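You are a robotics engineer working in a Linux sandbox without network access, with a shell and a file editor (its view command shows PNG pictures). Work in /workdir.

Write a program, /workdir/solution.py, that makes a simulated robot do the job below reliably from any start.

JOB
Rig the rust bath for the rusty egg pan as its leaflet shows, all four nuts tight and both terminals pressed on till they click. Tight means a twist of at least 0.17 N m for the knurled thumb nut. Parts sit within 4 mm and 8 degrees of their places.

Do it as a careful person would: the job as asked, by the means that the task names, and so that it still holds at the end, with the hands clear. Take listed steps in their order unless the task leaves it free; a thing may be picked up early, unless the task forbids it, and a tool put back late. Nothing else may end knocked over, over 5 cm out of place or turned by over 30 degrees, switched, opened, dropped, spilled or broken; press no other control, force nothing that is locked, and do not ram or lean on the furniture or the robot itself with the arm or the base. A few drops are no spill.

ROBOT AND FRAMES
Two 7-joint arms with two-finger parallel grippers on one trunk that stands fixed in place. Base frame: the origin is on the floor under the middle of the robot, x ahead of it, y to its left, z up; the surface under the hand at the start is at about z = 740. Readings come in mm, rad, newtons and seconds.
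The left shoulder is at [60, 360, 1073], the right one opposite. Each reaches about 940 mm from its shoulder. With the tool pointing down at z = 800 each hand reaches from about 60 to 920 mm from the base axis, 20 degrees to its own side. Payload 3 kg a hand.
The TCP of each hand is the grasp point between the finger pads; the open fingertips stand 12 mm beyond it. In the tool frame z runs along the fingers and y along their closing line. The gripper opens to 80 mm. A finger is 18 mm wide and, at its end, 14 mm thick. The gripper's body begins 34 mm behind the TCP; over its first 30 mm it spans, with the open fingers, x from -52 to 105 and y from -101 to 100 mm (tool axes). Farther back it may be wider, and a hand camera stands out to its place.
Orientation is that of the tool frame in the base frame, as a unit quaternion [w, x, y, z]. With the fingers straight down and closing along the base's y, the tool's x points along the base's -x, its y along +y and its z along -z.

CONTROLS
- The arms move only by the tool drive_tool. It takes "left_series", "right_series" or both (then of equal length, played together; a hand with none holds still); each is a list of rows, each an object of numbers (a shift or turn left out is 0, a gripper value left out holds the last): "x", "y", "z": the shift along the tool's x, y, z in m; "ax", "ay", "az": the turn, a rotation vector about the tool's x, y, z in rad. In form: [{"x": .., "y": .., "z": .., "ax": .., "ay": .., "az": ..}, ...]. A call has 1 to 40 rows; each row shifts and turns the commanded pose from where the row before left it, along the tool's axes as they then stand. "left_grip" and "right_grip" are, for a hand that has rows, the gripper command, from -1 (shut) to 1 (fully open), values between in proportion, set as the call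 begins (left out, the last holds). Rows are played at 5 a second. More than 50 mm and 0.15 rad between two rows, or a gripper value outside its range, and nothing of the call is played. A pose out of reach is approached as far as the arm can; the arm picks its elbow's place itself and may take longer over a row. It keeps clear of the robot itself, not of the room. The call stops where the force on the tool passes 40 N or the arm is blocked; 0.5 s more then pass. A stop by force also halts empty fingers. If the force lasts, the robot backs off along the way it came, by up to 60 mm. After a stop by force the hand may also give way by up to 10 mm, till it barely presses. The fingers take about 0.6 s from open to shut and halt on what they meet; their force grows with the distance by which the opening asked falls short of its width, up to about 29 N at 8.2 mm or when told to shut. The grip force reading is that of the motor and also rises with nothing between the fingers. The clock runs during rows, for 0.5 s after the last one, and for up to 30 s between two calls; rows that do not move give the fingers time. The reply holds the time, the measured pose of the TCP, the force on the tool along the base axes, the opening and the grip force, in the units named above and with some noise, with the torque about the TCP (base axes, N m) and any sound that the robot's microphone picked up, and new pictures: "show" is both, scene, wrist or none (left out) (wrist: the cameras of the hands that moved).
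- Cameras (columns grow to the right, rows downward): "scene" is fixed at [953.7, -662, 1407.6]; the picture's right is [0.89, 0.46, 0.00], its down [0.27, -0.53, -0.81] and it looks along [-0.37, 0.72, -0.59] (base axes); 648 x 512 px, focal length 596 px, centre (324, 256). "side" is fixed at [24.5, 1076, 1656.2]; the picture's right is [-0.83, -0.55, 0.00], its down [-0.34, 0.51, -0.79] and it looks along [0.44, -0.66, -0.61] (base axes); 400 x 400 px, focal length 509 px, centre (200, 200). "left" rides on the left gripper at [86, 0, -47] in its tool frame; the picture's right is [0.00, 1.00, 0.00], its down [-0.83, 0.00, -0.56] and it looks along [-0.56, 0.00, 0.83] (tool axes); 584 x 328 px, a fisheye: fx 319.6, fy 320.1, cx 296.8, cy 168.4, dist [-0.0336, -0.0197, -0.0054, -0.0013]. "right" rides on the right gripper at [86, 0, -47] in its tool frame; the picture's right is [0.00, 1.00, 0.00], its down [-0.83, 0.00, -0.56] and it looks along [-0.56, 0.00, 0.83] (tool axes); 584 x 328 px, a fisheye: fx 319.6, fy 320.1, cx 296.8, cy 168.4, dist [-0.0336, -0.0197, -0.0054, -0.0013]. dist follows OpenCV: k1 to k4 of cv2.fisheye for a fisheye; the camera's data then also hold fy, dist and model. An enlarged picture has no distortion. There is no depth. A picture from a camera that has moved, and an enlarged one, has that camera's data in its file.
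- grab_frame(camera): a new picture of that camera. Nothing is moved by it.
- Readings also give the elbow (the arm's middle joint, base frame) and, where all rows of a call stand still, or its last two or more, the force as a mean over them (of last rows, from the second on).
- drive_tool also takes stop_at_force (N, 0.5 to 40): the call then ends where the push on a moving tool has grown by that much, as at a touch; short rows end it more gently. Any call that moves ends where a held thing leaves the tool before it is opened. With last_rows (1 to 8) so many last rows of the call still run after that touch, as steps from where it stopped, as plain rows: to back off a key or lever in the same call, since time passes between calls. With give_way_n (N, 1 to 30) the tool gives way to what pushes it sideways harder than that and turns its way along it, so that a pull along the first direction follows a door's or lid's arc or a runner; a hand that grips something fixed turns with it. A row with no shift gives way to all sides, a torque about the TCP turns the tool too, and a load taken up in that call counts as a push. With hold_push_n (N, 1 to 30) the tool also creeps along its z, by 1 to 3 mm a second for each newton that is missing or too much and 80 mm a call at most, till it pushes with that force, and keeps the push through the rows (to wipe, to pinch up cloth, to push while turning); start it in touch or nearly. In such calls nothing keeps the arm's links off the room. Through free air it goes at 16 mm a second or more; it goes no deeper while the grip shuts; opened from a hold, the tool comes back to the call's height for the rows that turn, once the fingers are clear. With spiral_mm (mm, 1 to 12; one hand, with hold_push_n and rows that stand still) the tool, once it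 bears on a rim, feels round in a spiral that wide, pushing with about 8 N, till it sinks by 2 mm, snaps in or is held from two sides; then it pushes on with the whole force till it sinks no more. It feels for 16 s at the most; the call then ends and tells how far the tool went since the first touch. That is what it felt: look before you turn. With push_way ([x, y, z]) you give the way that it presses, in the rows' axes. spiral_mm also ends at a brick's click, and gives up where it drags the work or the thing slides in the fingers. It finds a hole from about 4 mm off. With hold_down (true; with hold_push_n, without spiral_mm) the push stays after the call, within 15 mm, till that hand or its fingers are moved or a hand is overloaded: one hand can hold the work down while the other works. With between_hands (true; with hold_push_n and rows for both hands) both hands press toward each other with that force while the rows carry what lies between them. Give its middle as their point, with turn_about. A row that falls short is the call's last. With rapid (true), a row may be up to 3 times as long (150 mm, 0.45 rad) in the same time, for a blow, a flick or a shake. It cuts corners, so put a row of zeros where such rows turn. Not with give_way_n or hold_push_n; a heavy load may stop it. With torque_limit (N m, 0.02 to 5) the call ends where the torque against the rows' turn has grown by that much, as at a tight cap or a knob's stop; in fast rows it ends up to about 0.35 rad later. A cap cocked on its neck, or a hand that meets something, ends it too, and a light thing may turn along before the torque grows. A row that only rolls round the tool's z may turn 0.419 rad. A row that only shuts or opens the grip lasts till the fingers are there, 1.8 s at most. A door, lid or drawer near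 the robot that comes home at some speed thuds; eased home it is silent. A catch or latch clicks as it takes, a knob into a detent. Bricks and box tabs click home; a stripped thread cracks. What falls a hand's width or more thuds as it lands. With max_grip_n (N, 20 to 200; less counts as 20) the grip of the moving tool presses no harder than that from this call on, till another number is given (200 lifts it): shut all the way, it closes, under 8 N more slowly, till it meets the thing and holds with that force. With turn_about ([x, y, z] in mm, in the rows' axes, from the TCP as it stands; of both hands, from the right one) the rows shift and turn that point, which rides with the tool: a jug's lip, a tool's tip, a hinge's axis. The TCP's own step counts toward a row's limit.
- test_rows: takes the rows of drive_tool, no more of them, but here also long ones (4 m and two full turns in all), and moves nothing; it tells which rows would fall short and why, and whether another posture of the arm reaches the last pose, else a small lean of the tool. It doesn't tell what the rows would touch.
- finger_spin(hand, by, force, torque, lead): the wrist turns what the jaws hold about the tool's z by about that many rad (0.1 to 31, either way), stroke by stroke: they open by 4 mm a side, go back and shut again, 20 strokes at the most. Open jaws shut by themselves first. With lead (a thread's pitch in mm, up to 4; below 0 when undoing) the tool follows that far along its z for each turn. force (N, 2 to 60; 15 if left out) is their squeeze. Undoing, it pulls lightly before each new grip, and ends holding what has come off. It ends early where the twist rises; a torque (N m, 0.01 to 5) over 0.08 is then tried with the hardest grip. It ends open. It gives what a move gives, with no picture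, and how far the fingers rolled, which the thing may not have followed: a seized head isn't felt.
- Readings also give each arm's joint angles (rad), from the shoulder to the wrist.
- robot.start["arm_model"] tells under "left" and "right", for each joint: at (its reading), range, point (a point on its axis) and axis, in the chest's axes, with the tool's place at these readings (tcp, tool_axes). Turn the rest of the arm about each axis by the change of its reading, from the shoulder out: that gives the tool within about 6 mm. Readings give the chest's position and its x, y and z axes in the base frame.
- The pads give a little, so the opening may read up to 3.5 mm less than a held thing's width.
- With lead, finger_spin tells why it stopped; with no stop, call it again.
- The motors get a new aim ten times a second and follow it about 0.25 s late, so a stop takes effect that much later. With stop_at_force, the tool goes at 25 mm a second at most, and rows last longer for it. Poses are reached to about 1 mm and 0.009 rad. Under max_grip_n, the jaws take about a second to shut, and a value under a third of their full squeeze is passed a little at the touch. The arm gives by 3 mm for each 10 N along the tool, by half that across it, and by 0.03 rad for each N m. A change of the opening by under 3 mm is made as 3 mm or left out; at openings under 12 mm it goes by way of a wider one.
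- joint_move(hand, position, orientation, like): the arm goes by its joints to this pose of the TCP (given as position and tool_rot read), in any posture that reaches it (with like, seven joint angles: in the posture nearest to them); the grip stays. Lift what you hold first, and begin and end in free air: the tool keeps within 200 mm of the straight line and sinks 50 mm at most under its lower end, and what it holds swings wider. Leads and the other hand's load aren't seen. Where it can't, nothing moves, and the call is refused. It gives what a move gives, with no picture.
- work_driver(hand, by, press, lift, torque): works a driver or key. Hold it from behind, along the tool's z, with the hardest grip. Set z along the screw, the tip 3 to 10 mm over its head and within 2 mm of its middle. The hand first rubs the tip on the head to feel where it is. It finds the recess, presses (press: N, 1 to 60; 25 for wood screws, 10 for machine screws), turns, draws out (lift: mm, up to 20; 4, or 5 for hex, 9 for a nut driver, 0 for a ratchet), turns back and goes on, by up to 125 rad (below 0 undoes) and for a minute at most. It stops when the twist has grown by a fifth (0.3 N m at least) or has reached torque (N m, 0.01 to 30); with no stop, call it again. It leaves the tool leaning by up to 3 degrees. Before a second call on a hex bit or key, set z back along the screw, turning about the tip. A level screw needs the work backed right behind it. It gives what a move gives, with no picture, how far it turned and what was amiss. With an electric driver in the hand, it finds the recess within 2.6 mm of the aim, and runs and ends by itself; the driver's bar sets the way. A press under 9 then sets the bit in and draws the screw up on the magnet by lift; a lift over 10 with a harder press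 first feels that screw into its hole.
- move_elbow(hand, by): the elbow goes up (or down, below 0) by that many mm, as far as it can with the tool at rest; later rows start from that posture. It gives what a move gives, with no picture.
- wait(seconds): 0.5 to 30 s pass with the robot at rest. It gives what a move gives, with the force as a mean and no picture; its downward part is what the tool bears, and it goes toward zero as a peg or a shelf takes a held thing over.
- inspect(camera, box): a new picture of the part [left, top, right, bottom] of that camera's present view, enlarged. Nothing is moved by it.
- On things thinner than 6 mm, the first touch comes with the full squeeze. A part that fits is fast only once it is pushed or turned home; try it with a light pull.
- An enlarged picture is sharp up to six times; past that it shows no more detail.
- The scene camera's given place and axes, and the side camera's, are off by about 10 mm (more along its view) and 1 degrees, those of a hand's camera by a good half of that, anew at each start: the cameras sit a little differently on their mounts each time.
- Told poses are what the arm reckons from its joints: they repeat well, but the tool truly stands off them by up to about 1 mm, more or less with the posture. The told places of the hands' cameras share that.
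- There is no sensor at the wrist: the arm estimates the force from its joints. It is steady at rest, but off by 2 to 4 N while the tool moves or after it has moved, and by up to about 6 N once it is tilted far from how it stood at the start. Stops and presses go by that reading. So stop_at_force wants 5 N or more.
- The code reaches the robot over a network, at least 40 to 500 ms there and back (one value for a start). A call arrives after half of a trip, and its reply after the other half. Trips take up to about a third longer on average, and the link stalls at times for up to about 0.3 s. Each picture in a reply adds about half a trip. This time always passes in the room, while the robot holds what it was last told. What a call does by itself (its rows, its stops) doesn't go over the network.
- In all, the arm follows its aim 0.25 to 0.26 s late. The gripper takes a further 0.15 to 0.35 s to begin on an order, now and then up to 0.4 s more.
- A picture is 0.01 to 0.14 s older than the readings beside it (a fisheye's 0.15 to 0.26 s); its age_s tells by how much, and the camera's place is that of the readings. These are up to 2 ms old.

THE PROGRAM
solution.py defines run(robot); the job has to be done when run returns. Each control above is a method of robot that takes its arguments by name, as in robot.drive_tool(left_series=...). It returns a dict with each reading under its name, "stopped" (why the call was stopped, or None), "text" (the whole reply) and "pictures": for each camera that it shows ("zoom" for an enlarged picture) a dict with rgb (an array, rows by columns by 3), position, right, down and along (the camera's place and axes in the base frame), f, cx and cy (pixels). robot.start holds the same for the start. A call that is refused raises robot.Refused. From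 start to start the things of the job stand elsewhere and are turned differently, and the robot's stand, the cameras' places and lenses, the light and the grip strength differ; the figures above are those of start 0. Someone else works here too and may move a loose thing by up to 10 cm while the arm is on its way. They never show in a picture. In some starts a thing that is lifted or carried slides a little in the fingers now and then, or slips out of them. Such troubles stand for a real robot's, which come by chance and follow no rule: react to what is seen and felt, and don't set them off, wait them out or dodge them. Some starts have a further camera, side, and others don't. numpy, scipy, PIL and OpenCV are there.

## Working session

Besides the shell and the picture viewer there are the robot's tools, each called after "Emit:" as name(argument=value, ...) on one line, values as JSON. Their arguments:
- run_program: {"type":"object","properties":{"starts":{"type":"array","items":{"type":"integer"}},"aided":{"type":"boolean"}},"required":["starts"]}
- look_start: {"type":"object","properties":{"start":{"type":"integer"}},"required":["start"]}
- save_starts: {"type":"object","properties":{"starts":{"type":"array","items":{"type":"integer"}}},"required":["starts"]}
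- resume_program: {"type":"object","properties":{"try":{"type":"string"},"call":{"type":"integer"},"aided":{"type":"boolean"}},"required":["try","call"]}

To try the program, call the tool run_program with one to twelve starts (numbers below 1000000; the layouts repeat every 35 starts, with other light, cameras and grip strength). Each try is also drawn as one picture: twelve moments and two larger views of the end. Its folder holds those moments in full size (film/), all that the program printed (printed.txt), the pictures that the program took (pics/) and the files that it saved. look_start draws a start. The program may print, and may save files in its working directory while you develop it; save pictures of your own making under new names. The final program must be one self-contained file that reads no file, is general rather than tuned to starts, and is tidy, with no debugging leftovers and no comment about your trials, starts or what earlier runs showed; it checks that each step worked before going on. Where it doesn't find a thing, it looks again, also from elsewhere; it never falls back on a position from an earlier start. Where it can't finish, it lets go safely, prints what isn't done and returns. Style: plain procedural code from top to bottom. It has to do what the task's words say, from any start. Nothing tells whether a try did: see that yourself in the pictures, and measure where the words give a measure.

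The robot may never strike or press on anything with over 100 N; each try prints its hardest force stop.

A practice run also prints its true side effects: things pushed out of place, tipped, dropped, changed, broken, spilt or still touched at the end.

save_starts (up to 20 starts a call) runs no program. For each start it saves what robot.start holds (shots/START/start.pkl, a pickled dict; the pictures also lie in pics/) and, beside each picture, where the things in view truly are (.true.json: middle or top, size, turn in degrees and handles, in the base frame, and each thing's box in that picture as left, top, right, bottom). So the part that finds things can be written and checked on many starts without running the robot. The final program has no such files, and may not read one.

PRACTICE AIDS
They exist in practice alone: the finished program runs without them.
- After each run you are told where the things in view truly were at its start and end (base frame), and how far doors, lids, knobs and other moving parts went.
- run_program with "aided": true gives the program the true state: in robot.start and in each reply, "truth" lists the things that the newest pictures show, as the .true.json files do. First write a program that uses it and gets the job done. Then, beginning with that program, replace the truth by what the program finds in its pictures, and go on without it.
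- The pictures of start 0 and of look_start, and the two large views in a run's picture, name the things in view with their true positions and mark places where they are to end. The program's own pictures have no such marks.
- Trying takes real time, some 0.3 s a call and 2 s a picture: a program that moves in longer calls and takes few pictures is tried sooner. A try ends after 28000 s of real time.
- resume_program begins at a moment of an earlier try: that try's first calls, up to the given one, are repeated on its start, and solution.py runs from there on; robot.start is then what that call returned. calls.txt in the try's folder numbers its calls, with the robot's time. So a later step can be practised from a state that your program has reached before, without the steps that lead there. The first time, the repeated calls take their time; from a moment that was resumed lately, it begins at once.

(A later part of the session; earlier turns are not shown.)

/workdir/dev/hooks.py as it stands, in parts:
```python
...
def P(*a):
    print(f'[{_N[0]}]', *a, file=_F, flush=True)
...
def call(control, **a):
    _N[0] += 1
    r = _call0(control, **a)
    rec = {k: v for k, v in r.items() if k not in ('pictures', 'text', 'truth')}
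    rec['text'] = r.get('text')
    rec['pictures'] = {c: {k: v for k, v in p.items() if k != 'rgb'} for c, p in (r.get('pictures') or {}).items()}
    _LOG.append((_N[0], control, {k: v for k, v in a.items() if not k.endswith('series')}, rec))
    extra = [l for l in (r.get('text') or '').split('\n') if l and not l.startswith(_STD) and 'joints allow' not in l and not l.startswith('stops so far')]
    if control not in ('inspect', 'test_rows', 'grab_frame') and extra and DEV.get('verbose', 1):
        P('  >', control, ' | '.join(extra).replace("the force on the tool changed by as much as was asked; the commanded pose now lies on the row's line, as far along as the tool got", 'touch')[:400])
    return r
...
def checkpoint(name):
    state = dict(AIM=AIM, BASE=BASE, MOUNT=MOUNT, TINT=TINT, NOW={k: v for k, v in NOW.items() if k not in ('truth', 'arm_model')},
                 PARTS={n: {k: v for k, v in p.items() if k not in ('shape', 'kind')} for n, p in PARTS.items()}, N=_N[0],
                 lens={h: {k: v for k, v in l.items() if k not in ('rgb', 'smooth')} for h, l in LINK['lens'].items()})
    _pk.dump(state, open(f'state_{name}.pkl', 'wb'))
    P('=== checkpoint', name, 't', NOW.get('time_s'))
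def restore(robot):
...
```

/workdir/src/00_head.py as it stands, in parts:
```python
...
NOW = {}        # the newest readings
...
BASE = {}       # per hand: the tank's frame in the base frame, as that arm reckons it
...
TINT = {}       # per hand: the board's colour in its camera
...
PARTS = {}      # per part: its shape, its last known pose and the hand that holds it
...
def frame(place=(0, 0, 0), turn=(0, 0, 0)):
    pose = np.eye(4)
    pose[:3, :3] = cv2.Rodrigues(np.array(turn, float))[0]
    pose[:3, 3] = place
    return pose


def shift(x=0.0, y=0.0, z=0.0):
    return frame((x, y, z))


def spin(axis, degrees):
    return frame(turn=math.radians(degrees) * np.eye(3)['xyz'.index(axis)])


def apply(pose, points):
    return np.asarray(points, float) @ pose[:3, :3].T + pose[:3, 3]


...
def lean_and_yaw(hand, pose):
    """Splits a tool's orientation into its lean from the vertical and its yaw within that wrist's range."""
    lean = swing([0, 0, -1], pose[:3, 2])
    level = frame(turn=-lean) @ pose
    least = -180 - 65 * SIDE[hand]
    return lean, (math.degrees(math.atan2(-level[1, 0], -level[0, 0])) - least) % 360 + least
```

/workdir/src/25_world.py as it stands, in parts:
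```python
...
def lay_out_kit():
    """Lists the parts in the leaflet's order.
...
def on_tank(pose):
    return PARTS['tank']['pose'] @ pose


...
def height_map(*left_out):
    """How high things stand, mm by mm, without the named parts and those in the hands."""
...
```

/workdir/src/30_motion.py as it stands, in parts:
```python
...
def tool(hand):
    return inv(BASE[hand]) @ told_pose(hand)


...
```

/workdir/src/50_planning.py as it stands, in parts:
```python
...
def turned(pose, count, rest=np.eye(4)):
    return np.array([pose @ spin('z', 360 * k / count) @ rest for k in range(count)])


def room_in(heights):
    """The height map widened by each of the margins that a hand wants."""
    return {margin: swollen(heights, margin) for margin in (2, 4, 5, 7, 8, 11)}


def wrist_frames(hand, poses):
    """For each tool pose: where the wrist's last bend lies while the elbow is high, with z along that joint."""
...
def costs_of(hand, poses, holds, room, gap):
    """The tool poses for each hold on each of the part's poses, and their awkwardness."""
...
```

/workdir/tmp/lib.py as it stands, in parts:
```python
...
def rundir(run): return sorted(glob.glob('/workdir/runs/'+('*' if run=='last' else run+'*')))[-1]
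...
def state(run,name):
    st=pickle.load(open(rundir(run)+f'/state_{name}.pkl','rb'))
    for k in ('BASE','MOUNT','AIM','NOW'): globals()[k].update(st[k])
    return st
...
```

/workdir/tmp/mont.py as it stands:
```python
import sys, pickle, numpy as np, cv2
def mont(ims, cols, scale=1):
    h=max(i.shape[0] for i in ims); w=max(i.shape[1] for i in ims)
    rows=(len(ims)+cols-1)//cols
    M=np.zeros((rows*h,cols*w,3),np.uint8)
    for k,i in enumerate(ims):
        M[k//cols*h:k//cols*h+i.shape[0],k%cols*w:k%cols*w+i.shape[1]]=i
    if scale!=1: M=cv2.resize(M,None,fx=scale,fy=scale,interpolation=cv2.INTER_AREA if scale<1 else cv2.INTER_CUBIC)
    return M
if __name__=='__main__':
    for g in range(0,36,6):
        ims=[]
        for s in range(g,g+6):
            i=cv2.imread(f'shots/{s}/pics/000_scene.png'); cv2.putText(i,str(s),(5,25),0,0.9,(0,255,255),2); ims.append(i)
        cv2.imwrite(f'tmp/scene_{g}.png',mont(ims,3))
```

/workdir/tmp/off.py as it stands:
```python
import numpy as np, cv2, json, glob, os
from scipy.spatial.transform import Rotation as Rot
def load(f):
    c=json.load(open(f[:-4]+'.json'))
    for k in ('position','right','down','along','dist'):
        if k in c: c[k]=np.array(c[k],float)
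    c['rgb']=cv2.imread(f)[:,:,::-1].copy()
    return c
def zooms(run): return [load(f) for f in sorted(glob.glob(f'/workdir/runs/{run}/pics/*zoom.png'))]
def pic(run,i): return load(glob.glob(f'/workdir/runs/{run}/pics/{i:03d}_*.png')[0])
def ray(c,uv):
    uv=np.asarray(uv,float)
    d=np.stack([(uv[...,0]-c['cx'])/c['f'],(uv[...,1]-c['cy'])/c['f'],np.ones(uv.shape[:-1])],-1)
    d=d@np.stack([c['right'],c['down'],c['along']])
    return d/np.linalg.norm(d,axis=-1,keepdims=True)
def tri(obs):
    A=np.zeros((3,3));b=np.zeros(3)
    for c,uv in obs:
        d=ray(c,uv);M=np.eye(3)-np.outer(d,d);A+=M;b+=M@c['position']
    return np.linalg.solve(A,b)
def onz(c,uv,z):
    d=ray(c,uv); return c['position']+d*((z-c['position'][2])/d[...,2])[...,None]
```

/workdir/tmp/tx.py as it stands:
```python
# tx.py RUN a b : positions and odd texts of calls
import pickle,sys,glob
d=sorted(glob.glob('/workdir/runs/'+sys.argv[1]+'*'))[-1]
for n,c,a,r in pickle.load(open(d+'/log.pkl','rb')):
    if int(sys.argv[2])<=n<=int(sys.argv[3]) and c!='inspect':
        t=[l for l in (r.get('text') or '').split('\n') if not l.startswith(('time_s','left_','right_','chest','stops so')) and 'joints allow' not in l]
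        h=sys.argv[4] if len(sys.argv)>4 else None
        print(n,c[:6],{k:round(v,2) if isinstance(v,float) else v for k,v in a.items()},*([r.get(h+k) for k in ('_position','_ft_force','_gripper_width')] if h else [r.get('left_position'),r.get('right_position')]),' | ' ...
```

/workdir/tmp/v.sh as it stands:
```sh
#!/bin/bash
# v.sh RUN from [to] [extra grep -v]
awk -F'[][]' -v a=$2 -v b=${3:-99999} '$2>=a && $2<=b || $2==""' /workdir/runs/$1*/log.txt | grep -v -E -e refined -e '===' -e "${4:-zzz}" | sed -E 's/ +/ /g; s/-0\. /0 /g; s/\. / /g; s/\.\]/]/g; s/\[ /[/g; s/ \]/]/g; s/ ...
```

View /workdir/runs/024_start40/film.png

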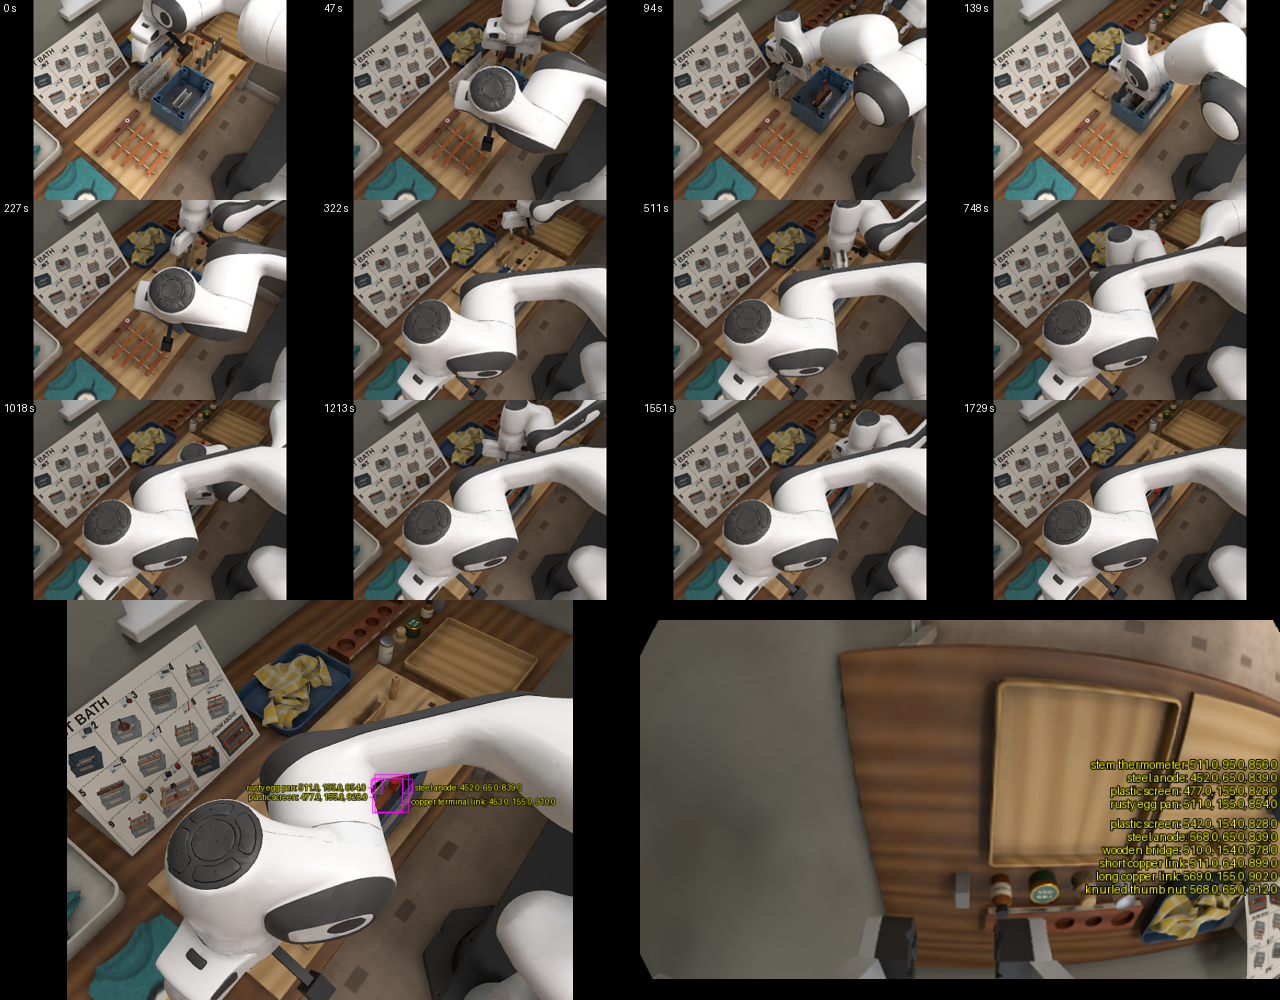

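```bash
cd /workdir; W=170 tmp/v.sh 024_start35 215 999 'take|regauge|grasp|let go|advance|touch' | head -40; echo; W=190 tmp/v.sh 024_start65 440 520 | head -30
```

```text
[221] sightings thermometer [81 -202 10] [118 -37 6] [216 -143 11] [84 -411 10] [-57 -267 6]
[221] sightings nut 1 [-53 -277 5] [119 -44 5] [209 -225 5] [84 -204 10]
[221] sightings black cap [80 -409 12]
[221] sightings red cap [209 -295 12]
[228] > move_elbow right hand out of reach, approached as far as the arm can: row 1
[228] search: thermometer cover=0.30 q=0.31 heart=[82.6 -202.5 11.5] axis=[0.84 0.37 0.39] from=[81 -202 10]
[235] > move_elbow right hand out of reach, approached as far as the arm can: row 1
[235] search: thermometer cover=0.05 q=0.23 heart=[121.7 -35.6 12.5] axis=[0.55 0.83 0] from=[118 -37 6]
[242] > move_elbow right hand out of reach, approached as far as the arm can: row 1
[242] search: thermometer cover=0.44 q=0.82 heart=[213.7 -143.8 11.9] axis=[0.99 0.11 0] from=[216 -143 11]
[245] PLAN thermometer right size 24 [140 -335 5] pick [217.6 -143.4 15.9] [-179.7 -10.2 0] lean 0 90 4.6s
[265] > move_elbow right hand out of reach, approached as far as the arm can: row 1
[268] PLAN thermometer right size 24 [7 -182 12] pick [136.9 -331.8 77.4] [132.4 -48.2 76.4] lean 60 30 5.8s
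[287] > move_elbow right hand out of reach, approached as far as the arm can: row 1
[287] search: thermometer cover=0.44 q=0.73 heart=[-50.8 -228.9 11.9] axis=[-0.76 -0.65 0] from=[-50 -230 13]
[290] PLAN thermometer right size 24 [140 -335 5] pick [-53.7 -231.4 18.4] [-52 142 13.9] lean 30 60 4.8s
[309] > move_elbow right hand out of reach, approached as far as the arm can: row 1
[313] PLAN thermometer right size 24 [-37 -157 12] pick [134.8 -332.7 82.8] [145.6 -25.6 84.1] lean 60 30 6.1s
[332] > move_elbow right hand out of reach, approached as far as the arm can: row 1
[332] search: thermometer cover=0.49 q=0.66 heart=[-47.4 -230.5 12.3] axis=[-0.17 -0.99 0] from=[-50 -230 13]
[335] PLAN thermometer right size 24 [140 -335 5] pick [-48.1 -234.2 18.8] [-99.7 118.5 26.7] lean 30 60 5.1s
[354] > move_elbow right hand out of reach, approached as far as the arm can: row 1
[356] PLAN thermometer right size 24 [7 -182 12] pick [142.5 -328.9 83] [71.6 -102.4 41.3] lean 60 30 6.5s
[375] > move_elbow right hand out of reach, approached as far as the arm can: row 1
[375] search: thermometer cover=0.47 q=0.75 heart=[-48.3 -230.5 12] axis=[-0.76 -0.64 0] from=[-50 -229 13]
[378] PLAN thermometer right size 24 [140 -335 5] pick [-51.2 -232.9 18.5] [-51.8 142.1 13.9] lean 30 60 5.2s
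[397] > move_elbow right hand out of reach, approached as far as the arm can: row 1
[400] PLAN thermometer right size 24 [7 -182 12] pick [134.2 -335.8 82.5] [-151.1 -13.2 -87.3] lean 60 30 6.3s
[419] > move_elbow right hand out of reach, approached as far as the arm can: row 1
[419] search: thermometer cover=0.49 q=0.74 heart=[-48.6 -232.1 12.2] axis=[-0.76 -0.64 0] from=[-49 -230 13]
[423] PLAN thermometer right size 24 [140 -335 5] pick [-51.5 -234.5 18.7] [-51.8 142.1 13.9] lean 30 60 5.1s
[442] > move_elbow right hand out of reach, approached as far as the arm can: row 1
[445] PLAN thermometer right size 24 [-13 -165 12] pick [135.5 -330.9 83] [132.3 -48.4 76.4] lean 60 30 6.7s
[464] > move_elbow right hand out of reach, approached as far as the arm can: row 1
[464] search: thermometer cover=0.50 q=0.77 heart=[-49.7 -230.6 11.9] axis=[-0.5 -0.87 0] from=[-50 -230 12]
[468] PLAN thermometer right size 24 [140 -335 5] pick [-51.6 -233.9 18.4] [-76.5 132.2 20.5] lean 30 60 5.2s
[487] > move_elbow right hand out of reach, approached as far as the arm can: row 1
[490] PLAN thermometer right size 24 [-37 -157 12] pick [135.4 -330.9 82.4] [132.5 -48.1 76.5] lean 60 30 6.4s
[509] > move_elbow right hand out of reach, approached as far as the arm can: row 1
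[509] search: thermometer cover=0.52 q=0.74 heart=[-49.8 -230.1 12] axis=[-0.19 -0.98 0] from=[-50 -230 12]

[440] > move_elbow right hand out of reach, approached as far as the arm can: row 1
[461] PLAN nut 1 left size 25.5 seat pick [137.9 -335.9 87.6] [-76.4 -163 0] lean 0 0 2.3s
[463] grasp: nut 1 q=0.56 [139.2 -336.3 71.6] [0 0 -50.2] d=[1.3 -0.4 0] [0 0 -0]
[467] > left hand out of reach, approached as far as the arm can: row 2 (row 2: the arm is stretched; short by 21.0 mm and 0.0 rad)
[467] TROUBLE the left hand was stopped on its way
[468] > left hand out of reach, approached as far as the arm can: row 2 (row 2: the arm is stretched; short by 7.0 mm and 0.0 rad)
[470] regauge: nut 1 q=0.49 [139.3 -336.4 79.7] [0.1 -0.1 -50.1] d=[-0.1 0 0] [0 -0.1 0]
[473] let go nut 1 [139.5 -336.7 71.3] [-0.1 -0.3 -50.1] lean 0 w 23.5 F [-1.5, 1.5, 1.9]
[475] --- advance nut 1 t 723.9
[476] > left hand out of reach, approached as far as the arm can: row 2 (row 2: the arm is stretched; short by 23.0 mm and 0.0 rad)
[476] TROUBLE the left hand was stopped on its way
[478] --- advance nut 1 t 727.6
[486] > move_elbow right hand out of reach, approached as far as the arm can: row 1
[506] PLAN nut 1 left size 25.5 seat pick [137.3 -336.2 86.9] [103.4 147.4 0] lean 0 0 2.2s
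[508] grasp: nut 1 q=0.42 [138 -336.3 70.9] [0 0 -70.1] d=[0.7 -0.1 0] [0 0 -0]
[512] > left hand out of reach, approached as far as the arm can: row 2 (row 2: the arm is stretched; short by 21.0 mm and 0.0 rad)
[512] TROUBLE the left hand was stopped on its way
[513] > left hand out of reach, approached as far as the arm can: row 2 (row 2: the arm is stretched; short by 7.0 mm and 0.0 rad)
[515] regauge: nut 1 q=0.44 [136.6 -336 78.3] [0 0.2 -70.4] d=[-0.3 0 -0.1] [0 0 -0]
[518] let go nut 1 [138.1 -336 70.6] [0 0.1 -70.4] lean 0 w 25.3 F [-0.2, 0.4, 2.7]
[520] --- advance nut 1 t 773.4
```

```bash
cd /workdir && W=200 tmp/v.sh 024_start35 246 268; python3 tmp/tx.py 024_start35 264 269 right | cut -c1-400; grep -n "tank\]\|follow" runs/024_start35/log.txt | head -3; grep "refined" runs/024_start35/log.txt | head -3; grep "fasten" runs/024_start35/log.txt | tail -1; grep "measure_post" runs/024_start35/log.txt
```

```text
[247] grasp: thermometer q=0.77 [140.3 -152.3 11.8] [-124 -6.8 -124] d=[0.7 -0.3 -0.1] [0 0 -0.2]
[253] regauge: thermometer q=0.95 [140.1 -335.4 81.4] [0.3 0 -109.7] d=[-0.2 0.1 -0.2] [0 0 0]
[256] let go thermometer [140.9 -335.2 5.4] [0.1 -0.1 -110] lean 90 w 22.0 F [0.9, -4.4, 8.1]
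[258] --- advance thermometer t 419.2
[265] > move_elbow right hand out of reach, approached as far as the arm can: row 1
[268] PLAN thermometer right size 24 [7 -182 12] pick [136.9 -331.8 77.4] [132.4 -48.2 76.4] lean 60 30 5.8s
265 move_e {'hand': 'right', 'by': 300} [710.1, -247.4, 940.8] [0.2, -1.7, -0.6] 79.4 right hand out of reach, approached as far as the arm can: row 1
266 test_r {} None None None right hand would fall short: row 7, 8, 9, 10 (row 7: the arm is stretched; short by 5.0 mm and 0.262 rad; no clear posture reaches the last pose from here; it does with the tool turned by [0.052, -0.419, -0.314] rad about the base
267 test_r {} None None None every row is in reach
268 test_r {} None None None every row is in reach
269 drive_ {'right_grip': -0.18} [695.8, -226.5, 863.3] [-0.6, -2.8, 2.0] 33.2 
[265] refined: thermometer q=0.95 [ 140.8 -335.     4.4] [  -0.1    0.3 -110. ] d=[-0.2 -0.1 -1. ] [-0.3  0.1 -0. ]
[265] refined: thermometer q=0.95 [ 141.1 -335.3    4.3] [   0.    0. -110.] d=[ 0.  0. -0.] [ 0.  0. -0.]
[309] refined: thermometer q=0.77 [ 140.7 -334.8    4.5] [  0.3  -0.1 140. ] d=[ 0.7 -0.4 -0. ] [ 0.  -0.2  0. ]
[186] fasten: bridge q=0.72 [ -0.1   1.3 121. ] [ 0.5 -0.1  0.5] d=[-0.1  1.3  1. ] [ 0.5 -0.1  0.5] [ 0.4  0.5 -0.2] [ 0.  0. -0.] [ 0.1 -0.2  0.6] [ 0.  0. -0.]
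[194] measure_post: post q=0.92 [ 140.2 -335.    73.1] [0. 0. 0.] d=[ 0.2 -0.   1.1] [0. 0. 0.]
```

```bash
cd /workdir && python3 - <<'E'
import pickle
for run,ns in (('024_start35',(262,263,264,265,266,267,268)),('024_start65',(461,465,466,467))):
  L=pickle.load(open(f'/workdir/runs/{run}/log.pkl','rb'))
  for n,c,a,r in L:
    if n in ns and c!='inspect': print(n,c,r.get('right_position'),r.get('right_elbow'),r.get('right_joint angles'),r.get('left_position'),r['text'][:600] if c=='test_rows' else '')
E
cat > tmp/pl2.py <<'E'
exec(open('/workdir/tmp/lib.py').read())
def world(run,stage):
    st=state(run,stage); lay_out_kit()
    for n,p in st['PARTS'].items():
        if n in PARTS: PARTS[n].update({k:p[k] for k in ('pose','done','taker','stand') if k in p})
    TINT.update(st.get('TINT',{}))
E
cat > tmp/b1.py <<'E'
exec(open('/workdir/tmp/pl2.py').read())
world('024_start35','bridge'); name='thermometer'; part=PARTS[name]; part['pose']=shift(141,-335,4.3)@spin('z',-110)
room=room_in(height_map(name))
for P_ in (part['pose'],on_tank(part['seat'])):
  t,c=costs_of('right',turned(P_,36),[(part['hold'],24,0)],room,9 if P_ is part['pose'] else 5); print(np.round([lean_and_yaw('right',x)[1] for x in t[0]])); print(c)
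E
python3 tmp/b1.py
```

```text
262 test_rows None None None None every row is in reach
263 drive_tool [710.6, -248.5, 941.3] [283.0, -371.0, 1311.2] [-0.202, 0.513, 0.426, 1.745, -0.251, 0.939, -1.77] [400.0, 579.8, 1099.7] 
265 move_elbow [710.1, -247.4, 940.8] [277.0, -339.0, 1316.0] [0.038, 0.478, 0.15, 1.752, -0.082, 0.918, -1.871] [399.9, 579.9, 1099.6] 
266 test_rows None None None None right hand would fall short: row 7, 8, 9, 10 (row 7: the arm is stretched; short by 5.0 mm and 0.262 rad; no clear posture reaches the last pose from here; it does with the tool turned by [0.052, -0.419, -0.314] rad about the base axes)
267 test_rows None None None None every row is in reach
268 test_rows None None None None every row is in reach
461 test_rows None None None None every row is in reach
465 drive_tool [400.0, -579.8, 1099.9] [4.1, -324.0, 1393.2] [-0.572, -0.461, -0.002, 2.464, 0.0, 1.136, -0.572] [698.5, -129.8, 841.1] 
466 drive_tool [400.0, -579.8, 1099.8] [4.1, -324.0, 1393.2] [-0.572, -0.461, -0.002, 2.464, 0.0, 1.136, -0.572] [698.3, -130.0, 885.4] 
467 drive_tool [400.1, -579.8, 1099.8] [4.1, -324.0, 1393.2] [-0.572, -0.461, -0.002, 2.464, 0.0, 1.136, -0.572] [697.2, -128.7, 946.3] 
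[-110. -100.  -90.  -80.  -70.  -60.  -50.  -40.  -30.  -20.  -10.    0.   10.   20.   30.   40.   50.   60.   70.   80.   90.  100.  110.  120.  130.  140.  150.  160.  170.  180.  190.  200.  210.
  220.  230.  240.]
[[0.66 0.61 0.56 0.53 0.57 0.54 0.46 0.43 0.35 0.34 0.28 0.15 0.19 0.07 0.11 0.04 0.09 0.05 0.03 0.06 0.04 0.08 0.17 0.21 0.26 0.29 0.4  0.45 0.47 0.52 0.56 0.57 0.57 0.65 0.65 0.63]]
[   0.   10.   20.   30.   40.   50.   60.   70.   80.   90.  100.  110.  120.  130.  140.  150.  160.  170.  180.  190.  200.  210.  220.  230.  240. -110. -100.  -90.  -80.  -70.  -60.  -50.  -40.
  -30.  -20.  -10.]
[[inf inf inf inf inf inf inf inf inf inf inf inf inf inf inf inf inf inf inf inf inf inf inf inf inf inf inf inf inf inf inf inf inf inf inf inf]]
```

```bash
cd /workdir && cat > tmp/tr.sh <<'E'
#!/bin/bash
# tr.sh RUN [before] : context of each trouble
grep -v -E -e refined -e '===' -e 'move_elbow' /workdir/runs/$1*/log.txt | sed -E 's/ +/ /g; s/-0\. /0 /g; s/\. / /g; s/\.\]/]/g; s/\[ /[/g; s/ \]/]/g; s/drive_tool //' | grep -B${2:-5} -A${3:-0} -E 'TROUBLE|NO PLAN|Traceback' | cut -c1-${W:-190}
E
chmod +x tmp/tr.sh; tmp/tr.sh 024_start43 16 1 | cut -c1-200; grep -h -E "PLAN|heard|leant" runs/024_start4[03]/log.txt | cut -c1-150 | sed -E 's/ +/ /g; s/pick.*lean/lean/'
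```

```text
[258] > hardest press of base, trunk or arm so far: 41 N
[259] > hardest press of base, trunk or arm so far: 41 N
[260] > the right wrist leant on something, up to 38 N | hardest press of base, trunk or arm so far: 41 N | stopped in row 4 (right hand): the arm was blocked (hand on something outside); th
[261] > the right wrist leant on something, up to 7 N | hardest press of base, trunk or arm so far: 41 N
[262] > hardest press of base, trunk or arm so far: 41 N
[263] > the right wrist leant on something, up to 42 N | hardest press of base, trunk or arm so far: 41 N | stopped in row 4 (right hand): the arm was blocked (hand on something outside); th
[264] > the right wrist leant on something, up to 11 N | hardest press of base, trunk or arm so far: 41 N
[265] > hardest press of base, trunk or arm so far: 41 N
[266] > the right wrist leant on something, up to 43 N | hardest press of base, trunk or arm so far: 41 N | stopped in row 4 (right hand): the arm was blocked (hand on something outside); th
[267] > hardest press of base, trunk or arm so far: 41 N
[268] > hardest press of base, trunk or arm so far: 41 N
[269] > the right wrist leant on something, up to 23 N | hardest press of base, trunk or arm so far: 41 N | stopped in row 4 (right hand): the arm was blocked (hand on something outside); th
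[270] > hardest press of base, trunk or arm so far: 41 N
[271] > hardest press of base, trunk or arm so far: 41 N
[272] > the right wrist leant on something, up to 37 N | hardest press of base, trunk or arm so far: 41 N | stopped in row 4 (right hand): the arm was blocked (hand on something outside); th
[273] > the right wrist leant on something, up to 17 N | hardest press of base, trunk or arm so far: 41 N
[273] TROUBLE the thermometer does not go down where it is to stand
[274] > hardest press of base, trunk or arm so far: 41 N
--
[280] > hardest press of base, trunk or arm so far: 41 N | stopped in row 5 (right hand): touch
[280] let go thermometer [-28.9 -271.8 12.6] [-30 -86.2 -30.1] lean 0 w 22.3 F [0.5, 0.3, 1.1]
[281] > hardest press of base, trunk or arm so far: 41 N
[282] > hardest press of base, trunk or arm so far: 41 N
[282] --- advance thermometer t 454.8
[284] > hardest press of base, trunk or arm so far: 41 N
[287] > hardest press of base, trunk or arm so far: 41 N
[289] search: thermometer cover=0.60 q=0.65 heart=[-88.2 -225.3 11.6] axis=[-0.78 0.62 0] from=[-87 -226 13]
[292] PLAN thermometer right size 24 [141 -335 5] pick [-91.3 -222.8 15.6] [-59.4 -169.9 0] lean 0 90 4.7s
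[293] > hardest press of base, trunk or arm so far: 41 N
[294] grasp: thermometer q=0.56 [-29.4 -272 11.6] [-30.1 -86.3 -30.1] d=[0.5 -0.4 0] [0 0 0.1]
[295] > hardest press of base, trunk or arm so far: 41 N
[296] > hardest press of base, trunk or arm so far: 41 N
[297] > hardest press of base, trunk or arm so far: 41 N
[298] > hardest press of base, trunk or arm so far: 41 N
[299] > right hand out of reach, approached as far as the arm can: row 6 (row 6: joint 2, 5 at its end (1 is at the shoulder); short by 6.0 mm and 0.105 rad) | hardest press of base, trunk o
[299] TROUBLE the right hand was stopped on its way
[300] > hardest press of base, trunk or arm so far: 41 N
--
[660] gauge: black cap q=0.85 [-0.3 0 199.2] [-0.4 0.2 0.3] d=[0.1 0.2 0.4] [0 0.4 0] [0.2 0.3 0.3] [0 0 0.1]
[660] refit: pan q=0.40 [-1.4 0 16.6] [-0.1 0.3 0.2] d=[0.2 0 0] [0 0.2 0] [0.2 0.3 0.3] [0 0 0.1]
[661] > hardest press of base, trunk or arm so far: 41 N
[662] > hardest press of base, trunk or arm so far: 41 N
[663] > hardest press of base, trunk or arm so far: 41 N
[664] gauge: black cap q=0.68 [-0.8 0.8 175.9] [-0.5 0.1 -0.1] d=[0.1 0.2 0.2] [0 0.1 0] [0.1 0.1 0.1] [0 0 0.1]
[665] > heard: snap | hardest press of base, trunk or arm so far: 41 N
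[665] let go black cap [0.6 0.6 173.5] [-0.2 -0.4 -0.2] lean 0 w 16.1 F [-2.0, -3.2, 26.5]
[666] > hardest press of base, trunk or arm so far: 41 N
[667] > hardest press of base, trunk or arm so far: 41 N
[668] > hardest press of base, trunk or arm so far: 41 N
[669] fasten: black cap q=0.93 [0.4 0.2 173.9] [-0.1 0.1 0.1] d=[0.4 0.2 -0.1] [-0.1 0.1 0.1] [0 0.1 0] [0 0 0]
[669] --- advance red cap t 1700.8
[671] > hardest press of base, trunk or arm so far: 41 N
[674] > hardest press of base, trunk or arm so far: 41 N
[676] search: red cap cover=0.56 q=0.58 heart=[73.5 -434.8 0.1] axis=[0.1 0.37 -0.92] from=[69 -436 4]
[676] NO PLAN red cap 9.0
[678] PLAN red cap right size 19 [30 -314 39] pick [73.8 -427.3 6.8] [123.1 109.6 -15.2] lean 18 50 4.8s
[679] > hardest press of base, trunk or arm so far: 41 N
[680] grasp: red cap q=0.29 [72.3 -438.2 9.5] [-122.3 -111.4 -28.2] d=[-0.1 0.4 0] [0 0 -0]
[681] > hardest press of base, trunk or arm so far: 41 N | stopped in row 7 (right hand): touch
[681] TROUBLE the right hand was stopped on its way
[682] > hardest press of base, trunk or arm so far: 41 N
[237] PLAN thermometer right size 3.6 [ -37. -157. 12.] lean 14 10 4.6s
[259] PLAN thermometer right size 24 [ 139. -335. 4.] lean 30 60 4.7s
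[280] PLAN thermometer right size 24 seat lean 0 0 0.3s
[386] PLAN nut 1 right size 25.5 seat lean 0 0 0.3s
[412] PLAN nut 2 right size 25.5 seat lean 0 0 0.3s
[438] PLAN nut 3 right size 25.5 seat lean 0 0 0.3s
[464] PLAN nut 4 right size 25.5 [ -42. -223. 13.] lean 0 0 7.2s
[485] PLAN nut 4 right size 25.5 [ 139. -335. 72.] lean 50 40 7.9s
[506] PLAN nut 4 right size 25.5 seat lean 0 0 0.3s
[532] PLAN black cap right size 22.6 [ -56. -220. 8.] lean 0 0 4.0s
[554] PLAN black cap right size 26.2 [ 139. -335. 72.] lean 10 80 3.7s
[575] PLAN black cap right size 16.4 seat lean 0 0 0.3s
[587] > drive_tool heard: snap
[600] PLAN red cap right size 19 seat lean 0 0 0.3s
[612] > drive_tool heard: snap
[232] PLAN thermometer right size 24 [ 141. -335. 5.] lean 0 90 4.7s
[242] > drive_tool the right wrist leant on something, up to 27 N | stopped in row 4 (right hand): the arm was blocked (hand on something outside); 
[245] > drive_tool the right wrist leant on something, up to 40 N | hardest press of base, trunk or arm so far: 40 N | stopped in row 4 (right hand)
[246] > drive_tool the right wrist leant on something, up to 13 N | hardest press of base, trunk or arm so far: 40 N
[248] > drive_tool the right wrist leant on something, up to 33 N | hardest press of base, trunk or arm so far: 40 N | stopped in row 3 (right hand)
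[251] > drive_tool the right wrist leant on something, up to 54 N | hardest press of base, trunk or arm so far: 41 N | stopped in row 4 (right hand)
[252] > drive_tool the right wrist leant on something, up to 15 N | hardest press of base, trunk or arm so far: 41 N
[254] > drive_tool the right wrist leant on something, up to 41 N | hardest press of base, trunk or arm so far: 41 N | stopped in row 4 (right hand)
[257] > drive_tool the right wrist leant on something, up to 49 N | hardest press of base, trunk or arm so far: 41 N | stopped in row 3 (right hand)
[260] > drive_tool the right wrist leant on something, up to 38 N | hardest press of base, trunk or arm so far: 41 N | stopped in row 4 (right hand)
[261] > drive_tool the right wrist leant on something, up to 7 N | hardest press of base, trunk or arm so far: 41 N
[263] > drive_tool the right wrist leant on something, up to 42 N | hardest press of base, trunk or arm so far: 41 N | stopped in row 4 (right hand)
[264] > drive_tool the right wrist leant on something, up to 11 N | hardest press of base, trunk or arm so far: 41 N
[266] > drive_tool the right wrist leant on something, up to 43 N | hardest press of base, trunk or arm so far: 41 N | stopped in row 4 (right hand)
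[269] > drive_tool the right wrist leant on something, up to 23 N | hardest press of base, trunk or arm so far: 41 N | stopped in row 4 (right hand)
[272] > drive_tool the right wrist leant on something, up to 37 N | hardest press of base, trunk or arm so far: 41 N | stopped in row 4 (right hand)
[273] > drive_tool the right wrist leant on something, up to 17 N | hardest press of base, trunk or arm so far: 41 N
[292] PLAN thermometer right size 24 [ 141. -335. 5.] lean 0 90 4.7s
[317] PLAN thermometer right size 24 [ 141. -335. 5.] lean 0 90 4.7s
[338] PLAN thermometer right size 24 seat lean 0 0 0.3s
[464] PLAN nut 1 right size 25.5 seat lean 0 0 0.3s
[490] PLAN nut 2 right size 25.5 seat lean 0 0 0.3s
[538] PLAN nut 3 right size 25.5 seat lean 0 0 0.3s
[564] PLAN nut 4 right size 25.5 [ 141. -335. 73.] lean 0 0 4.2s
[585] PLAN nut 4 right size 25.5 seat lean 0 0 0.3s
[611] PLAN black cap right size 26.2 [ -44. -220. 8.] lean 20 20 3.5s
[632] PLAN black cap right size 26.2 [ 141. -335. 73.] lean 20 70 3.9s
[653] PLAN black cap right size 16.4 seat lean 0 0 0.3s
[665] > drive_tool heard: snap | hardest press of base, trunk or arm so far: 41 N
[676] NO PLAN red cap 9.0
[678] PLAN red cap right size 19 [ 30. -314. 39.] lean 18 50 4.8s
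[693] PLAN red cap right size 19 [ 141. -335. 73.] lean 10 80 4.7s
[715] PLAN red cap right size 19 [ -45. -221. 9.] lean 70 20 6.1s
[736] PLAN red cap right size 19 [ 141. -335. 73.] lean 26 60 5.7s
[757] PLAN red cap right size 19 seat lean 0 0 0.3s
[769] > drive_tool heard: snap | hardest press of base, trunk or arm so far: 41 N
```

```bash
cd /workdir && sed -i "s/and not l.startswith('stops so far')\]/and not l.startswith(('stops so far','hardest press')) and control!='move_elbow']/" dev/hooks.py && cat > tmp/arm.py <<'E'
# arm.py RUN call... : joints in the tank frame
exec(open('/workdir/tmp/pl2.py').read())
am=pickle.load(open('/workdir/shots/0/start.pkl','rb')); am=am['arm_model']
def fk(h,q):
    m=am[h]; T=np.eye(4); P=[]
    for p,ax,at,a in zip(m['point'],m['axis'],m['at'],q):
        p=np.array(p,float); ax=np.array(ax,float)
        P.append((apply(T,p),T[:3,:3]@ax)); T=T@frame(p)@frame(turn=ax*(a-at))@frame(-p)
    return P,apply(T,m['tcp'])
if __name__=='__main__':
  world(sys.argv[1],'pan'); h=os.environ.get('H','right')
  for n,c,a,r in pickle.load(open(rundir(sys.argv[1])+'/log.pkl','rb')):
    NOW.update(r)
    if str(n) in sys.argv[2:]:
        q=NOW[h+'_joint angles']; P,t=fk(h,q); B=inv(BASE[h])@shift(0,0,1073); T=tool(h)
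        print(n,'tcp',T[:3,3],'z',T[:3,2],'x',T[:3,0],'q',q,'\n  E',apply(B,P[3][0]),'W',apply(B,P[5][0]),'a6',B[:3,:3]@P[5][1],'\n  model W',wrist_frames(h,T[None])[0,:3,3],wrist_frames(h,T[None])[0,:3,2])
E
python3 tmp/arm.py 024_start43 240 242 251 299; python3 tmp/arm.py 024_start35 255; ls runs/024_start43/film; python3 tmp/tx.py 024_start43 238 243 right | cut -c1-250; grep -E "^2(4[0-9]|5[0-9])\b" runs/024_start43/calls.txt | head -3
```

```text
240 tcp [ 136.28 -338.13  159.45] z [0.77 0.64 0.  ] x [-0. -0.  1.] q [1.829, -1.534, -2.164, 2.155, -1.463, -0.553, -3.517] 
  E [-300.76 -655.02  287.05] W [ -42.48 -446.1    77.49] a6 [-0.6   0.71  0.37] 
  model W [ -52.65 -435.11  233.56] [ 0.54 -0.65  0.53]
242 tcp [ 137.38 -338.12  152.75] z [ 0.77  0.64 -0.  ] x [0.01 0.   1.  ] q [1.834, -1.541, -2.173, 2.145, -1.468, -0.55, -3.513] 
  E [-299.78 -654.16  284.21] W [ -42.6  -446.36   72.19] a6 [-0.6   0.72  0.37] 
  model W [ -51.1  -434.83  228.35] [ 0.55 -0.65  0.53]
251 tcp [ 139.38 -339.32  154.05] z [0.77 0.64 0.  ] x [-0.01  0.01  1.  ] q [1.838, -1.545, -2.171, 2.126, -1.494, -0.552, -3.496] 
  E [-298.58 -653.39  283.08] W [ -38.14 -449.83   70.92] a6 [-0.6   0.72  0.34] 
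  model W [ -49.3  -436.57  228.43] [ 0.54 -0.65  0.53]
299 tcp [ 122.36 -329.66  183.15] z [ 0.76  0.64 -0.11] x [ 0.28 -0.17  0.95] q [-1.494, 1.73, 1.29, 2.042, -2.878, -0.119, -1.81] 
  E [-345.34 -667.03  248.92] W [   9.1  -522.36  161.06] a6 [-0.41  0.34 -0.85] 
  model W [ -61.4  -418.15  277.98] [ 0.58 -0.58  0.57]
255 tcp [ 138.94 -339.29   88.07] z [ 0.34  0.94 -0.  ] x [-0.  0.  1.] q [-0.541, 0.918, 0.497, 1.843, 1.52, 1.166, 0.428] 
  E [-226.04 -583.73  456.16] W [  33.45 -521.49  167.95] a6 [ 0.85 -0.31  0.42] 
  model W [  13.82 -514.13  154.16] [ 0.71 -0.26  0.66]
00_0s.png
01_54s.png
02_91s.png
03_152s.png
04_247s.png
05_355s.png
06_565s.png
07_741s.png
08_995s.png
09_1259s.png
10_1587s.png
11_1911s.png
238 drive_ {} [604.2, -313.2, 933.5] [2.7, -0.2, 0.5] 22.3 
239 drive_ {} [645.0, -333.6, 910.9] [2.9, -0.7, 0.3] 22.3 
241 drive_ {} [646.1, -333.4, 911.3] [2.7, -1.1, 0.1] 22.3 
242 drive_ {'stop_at_force': 7} [646.1, -333.6, 904.2] [3.0, -1.4, 0.5] 22.3 the right wrist leant on something, up to 27 N | stopped in row 4 (right hand): the arm was blocked (hand on something outside); the commanded pose is now the measured one
243 drive_ {} [646.0, -333.3, 911.4] [2.7, -1.4, -1.7] 22.3 
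240 394.8 s inspect
241 395.9 s drive_tool
242 397.3 s drive_tool
```

```bash
cd /workdir && for r in 35 40 43 65; do echo $r; ls -l --time-style=full-iso runs/024_start$r/state_*.pkl | awk '{print substr($7,1,8), $9}' | sort | sed 's/runs.*state_//; s/.pkl//' | tr '\n' ' '; echo; tail -1 runs/024_start$r/log.txt; ls runs/024_start$r/pics/*zoom.png | wc -l; done; grep -h "checkpoint" runs/024_start40/log.txt | tr '\n' ' ' | sed 's/=== checkpoint//g'
```

```text
35
02:31:37 pan 02:32:27 screen1 02:33:11 screen2 02:33:53 anode1 02:34:37 anode2 02:35:15 anode3 02:35:58 anode4 02:36:42 bridge 
[548] end; cpu 161.1 t 972.0
142
40
02:31:40 pan 02:32:27 screen1 02:33:12 screen2 02:33:58 anode1 02:34:39 anode2 02:35:19 anode3 02:36:02 anode4 02:36:51 bridge 02:40:27 thermometer 02:41:07 shortlink1 02:41:52 shortlink2 02:42:31 longlink 02:43:04 terminallink 02:49:44 nut1 02:56:23 nut2 03:04:03 nut3 03:13:47 nut4 03:16:35 blackcap 03:17:48 redcap 
[617] end; cpu 126.2 t 1728.9
182
43
02:31:34 pan 02:32:16 screen1 02:33:00 screen2 02:33:39 anode1 02:34:22 anode2 02:35:04 anode3 02:35:38 anode4 02:36:23 bridge 02:41:49 thermometer 02:42:26 shortlink1 02:43:01 shortlink2 02:43:38 longlink 02:44:55 terminallink 02:51:44 nut1 03:00:02 nut2 03:07:30 nut3 03:15:08 nut4 03:17:45 blackcap 03:22:21 redcap 
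[773] end; cpu 162.0 t 1910.5
216
65
02:31:46 pan 02:32:35 screen1 02:33:21 screen2 02:34:17 anode1 02:35:08 anode2 02:35:55 anode3 02:36:43 anode4 02:37:28 bridge 02:40:50 thermometer 02:41:32 shortlink1 02:42:35 shortlink2 02:43:14 longlink 02:44:32 terminallink 
[609] end; cpu 100.8 t 882.7
164
[40]  pan t 75.0 [62]  screen1 t 112.4 [82]  screen2 t 145.3 [104]  anode1 t 179.7 [124]  anode2 t 210.9 [144]  anode3 t 241.5 [164]  anode4 t 271.6 [186]  bridge t 309.5 [294]  thermometer t 521.7 [316]  shortlink1 t 553.6 [336]  shortlink2 t 584.9 [356]  longlink t 615.1 [376]  terminallink t 645.7 [403]  nut1 t 856.8 [429]  nut2 t 1056.4 [455]  nut3 t 1260.8 [523]  nut4 t 1554.1 [591]  blackcap t 1680.1 [616]  redcap t 1723.9 
```

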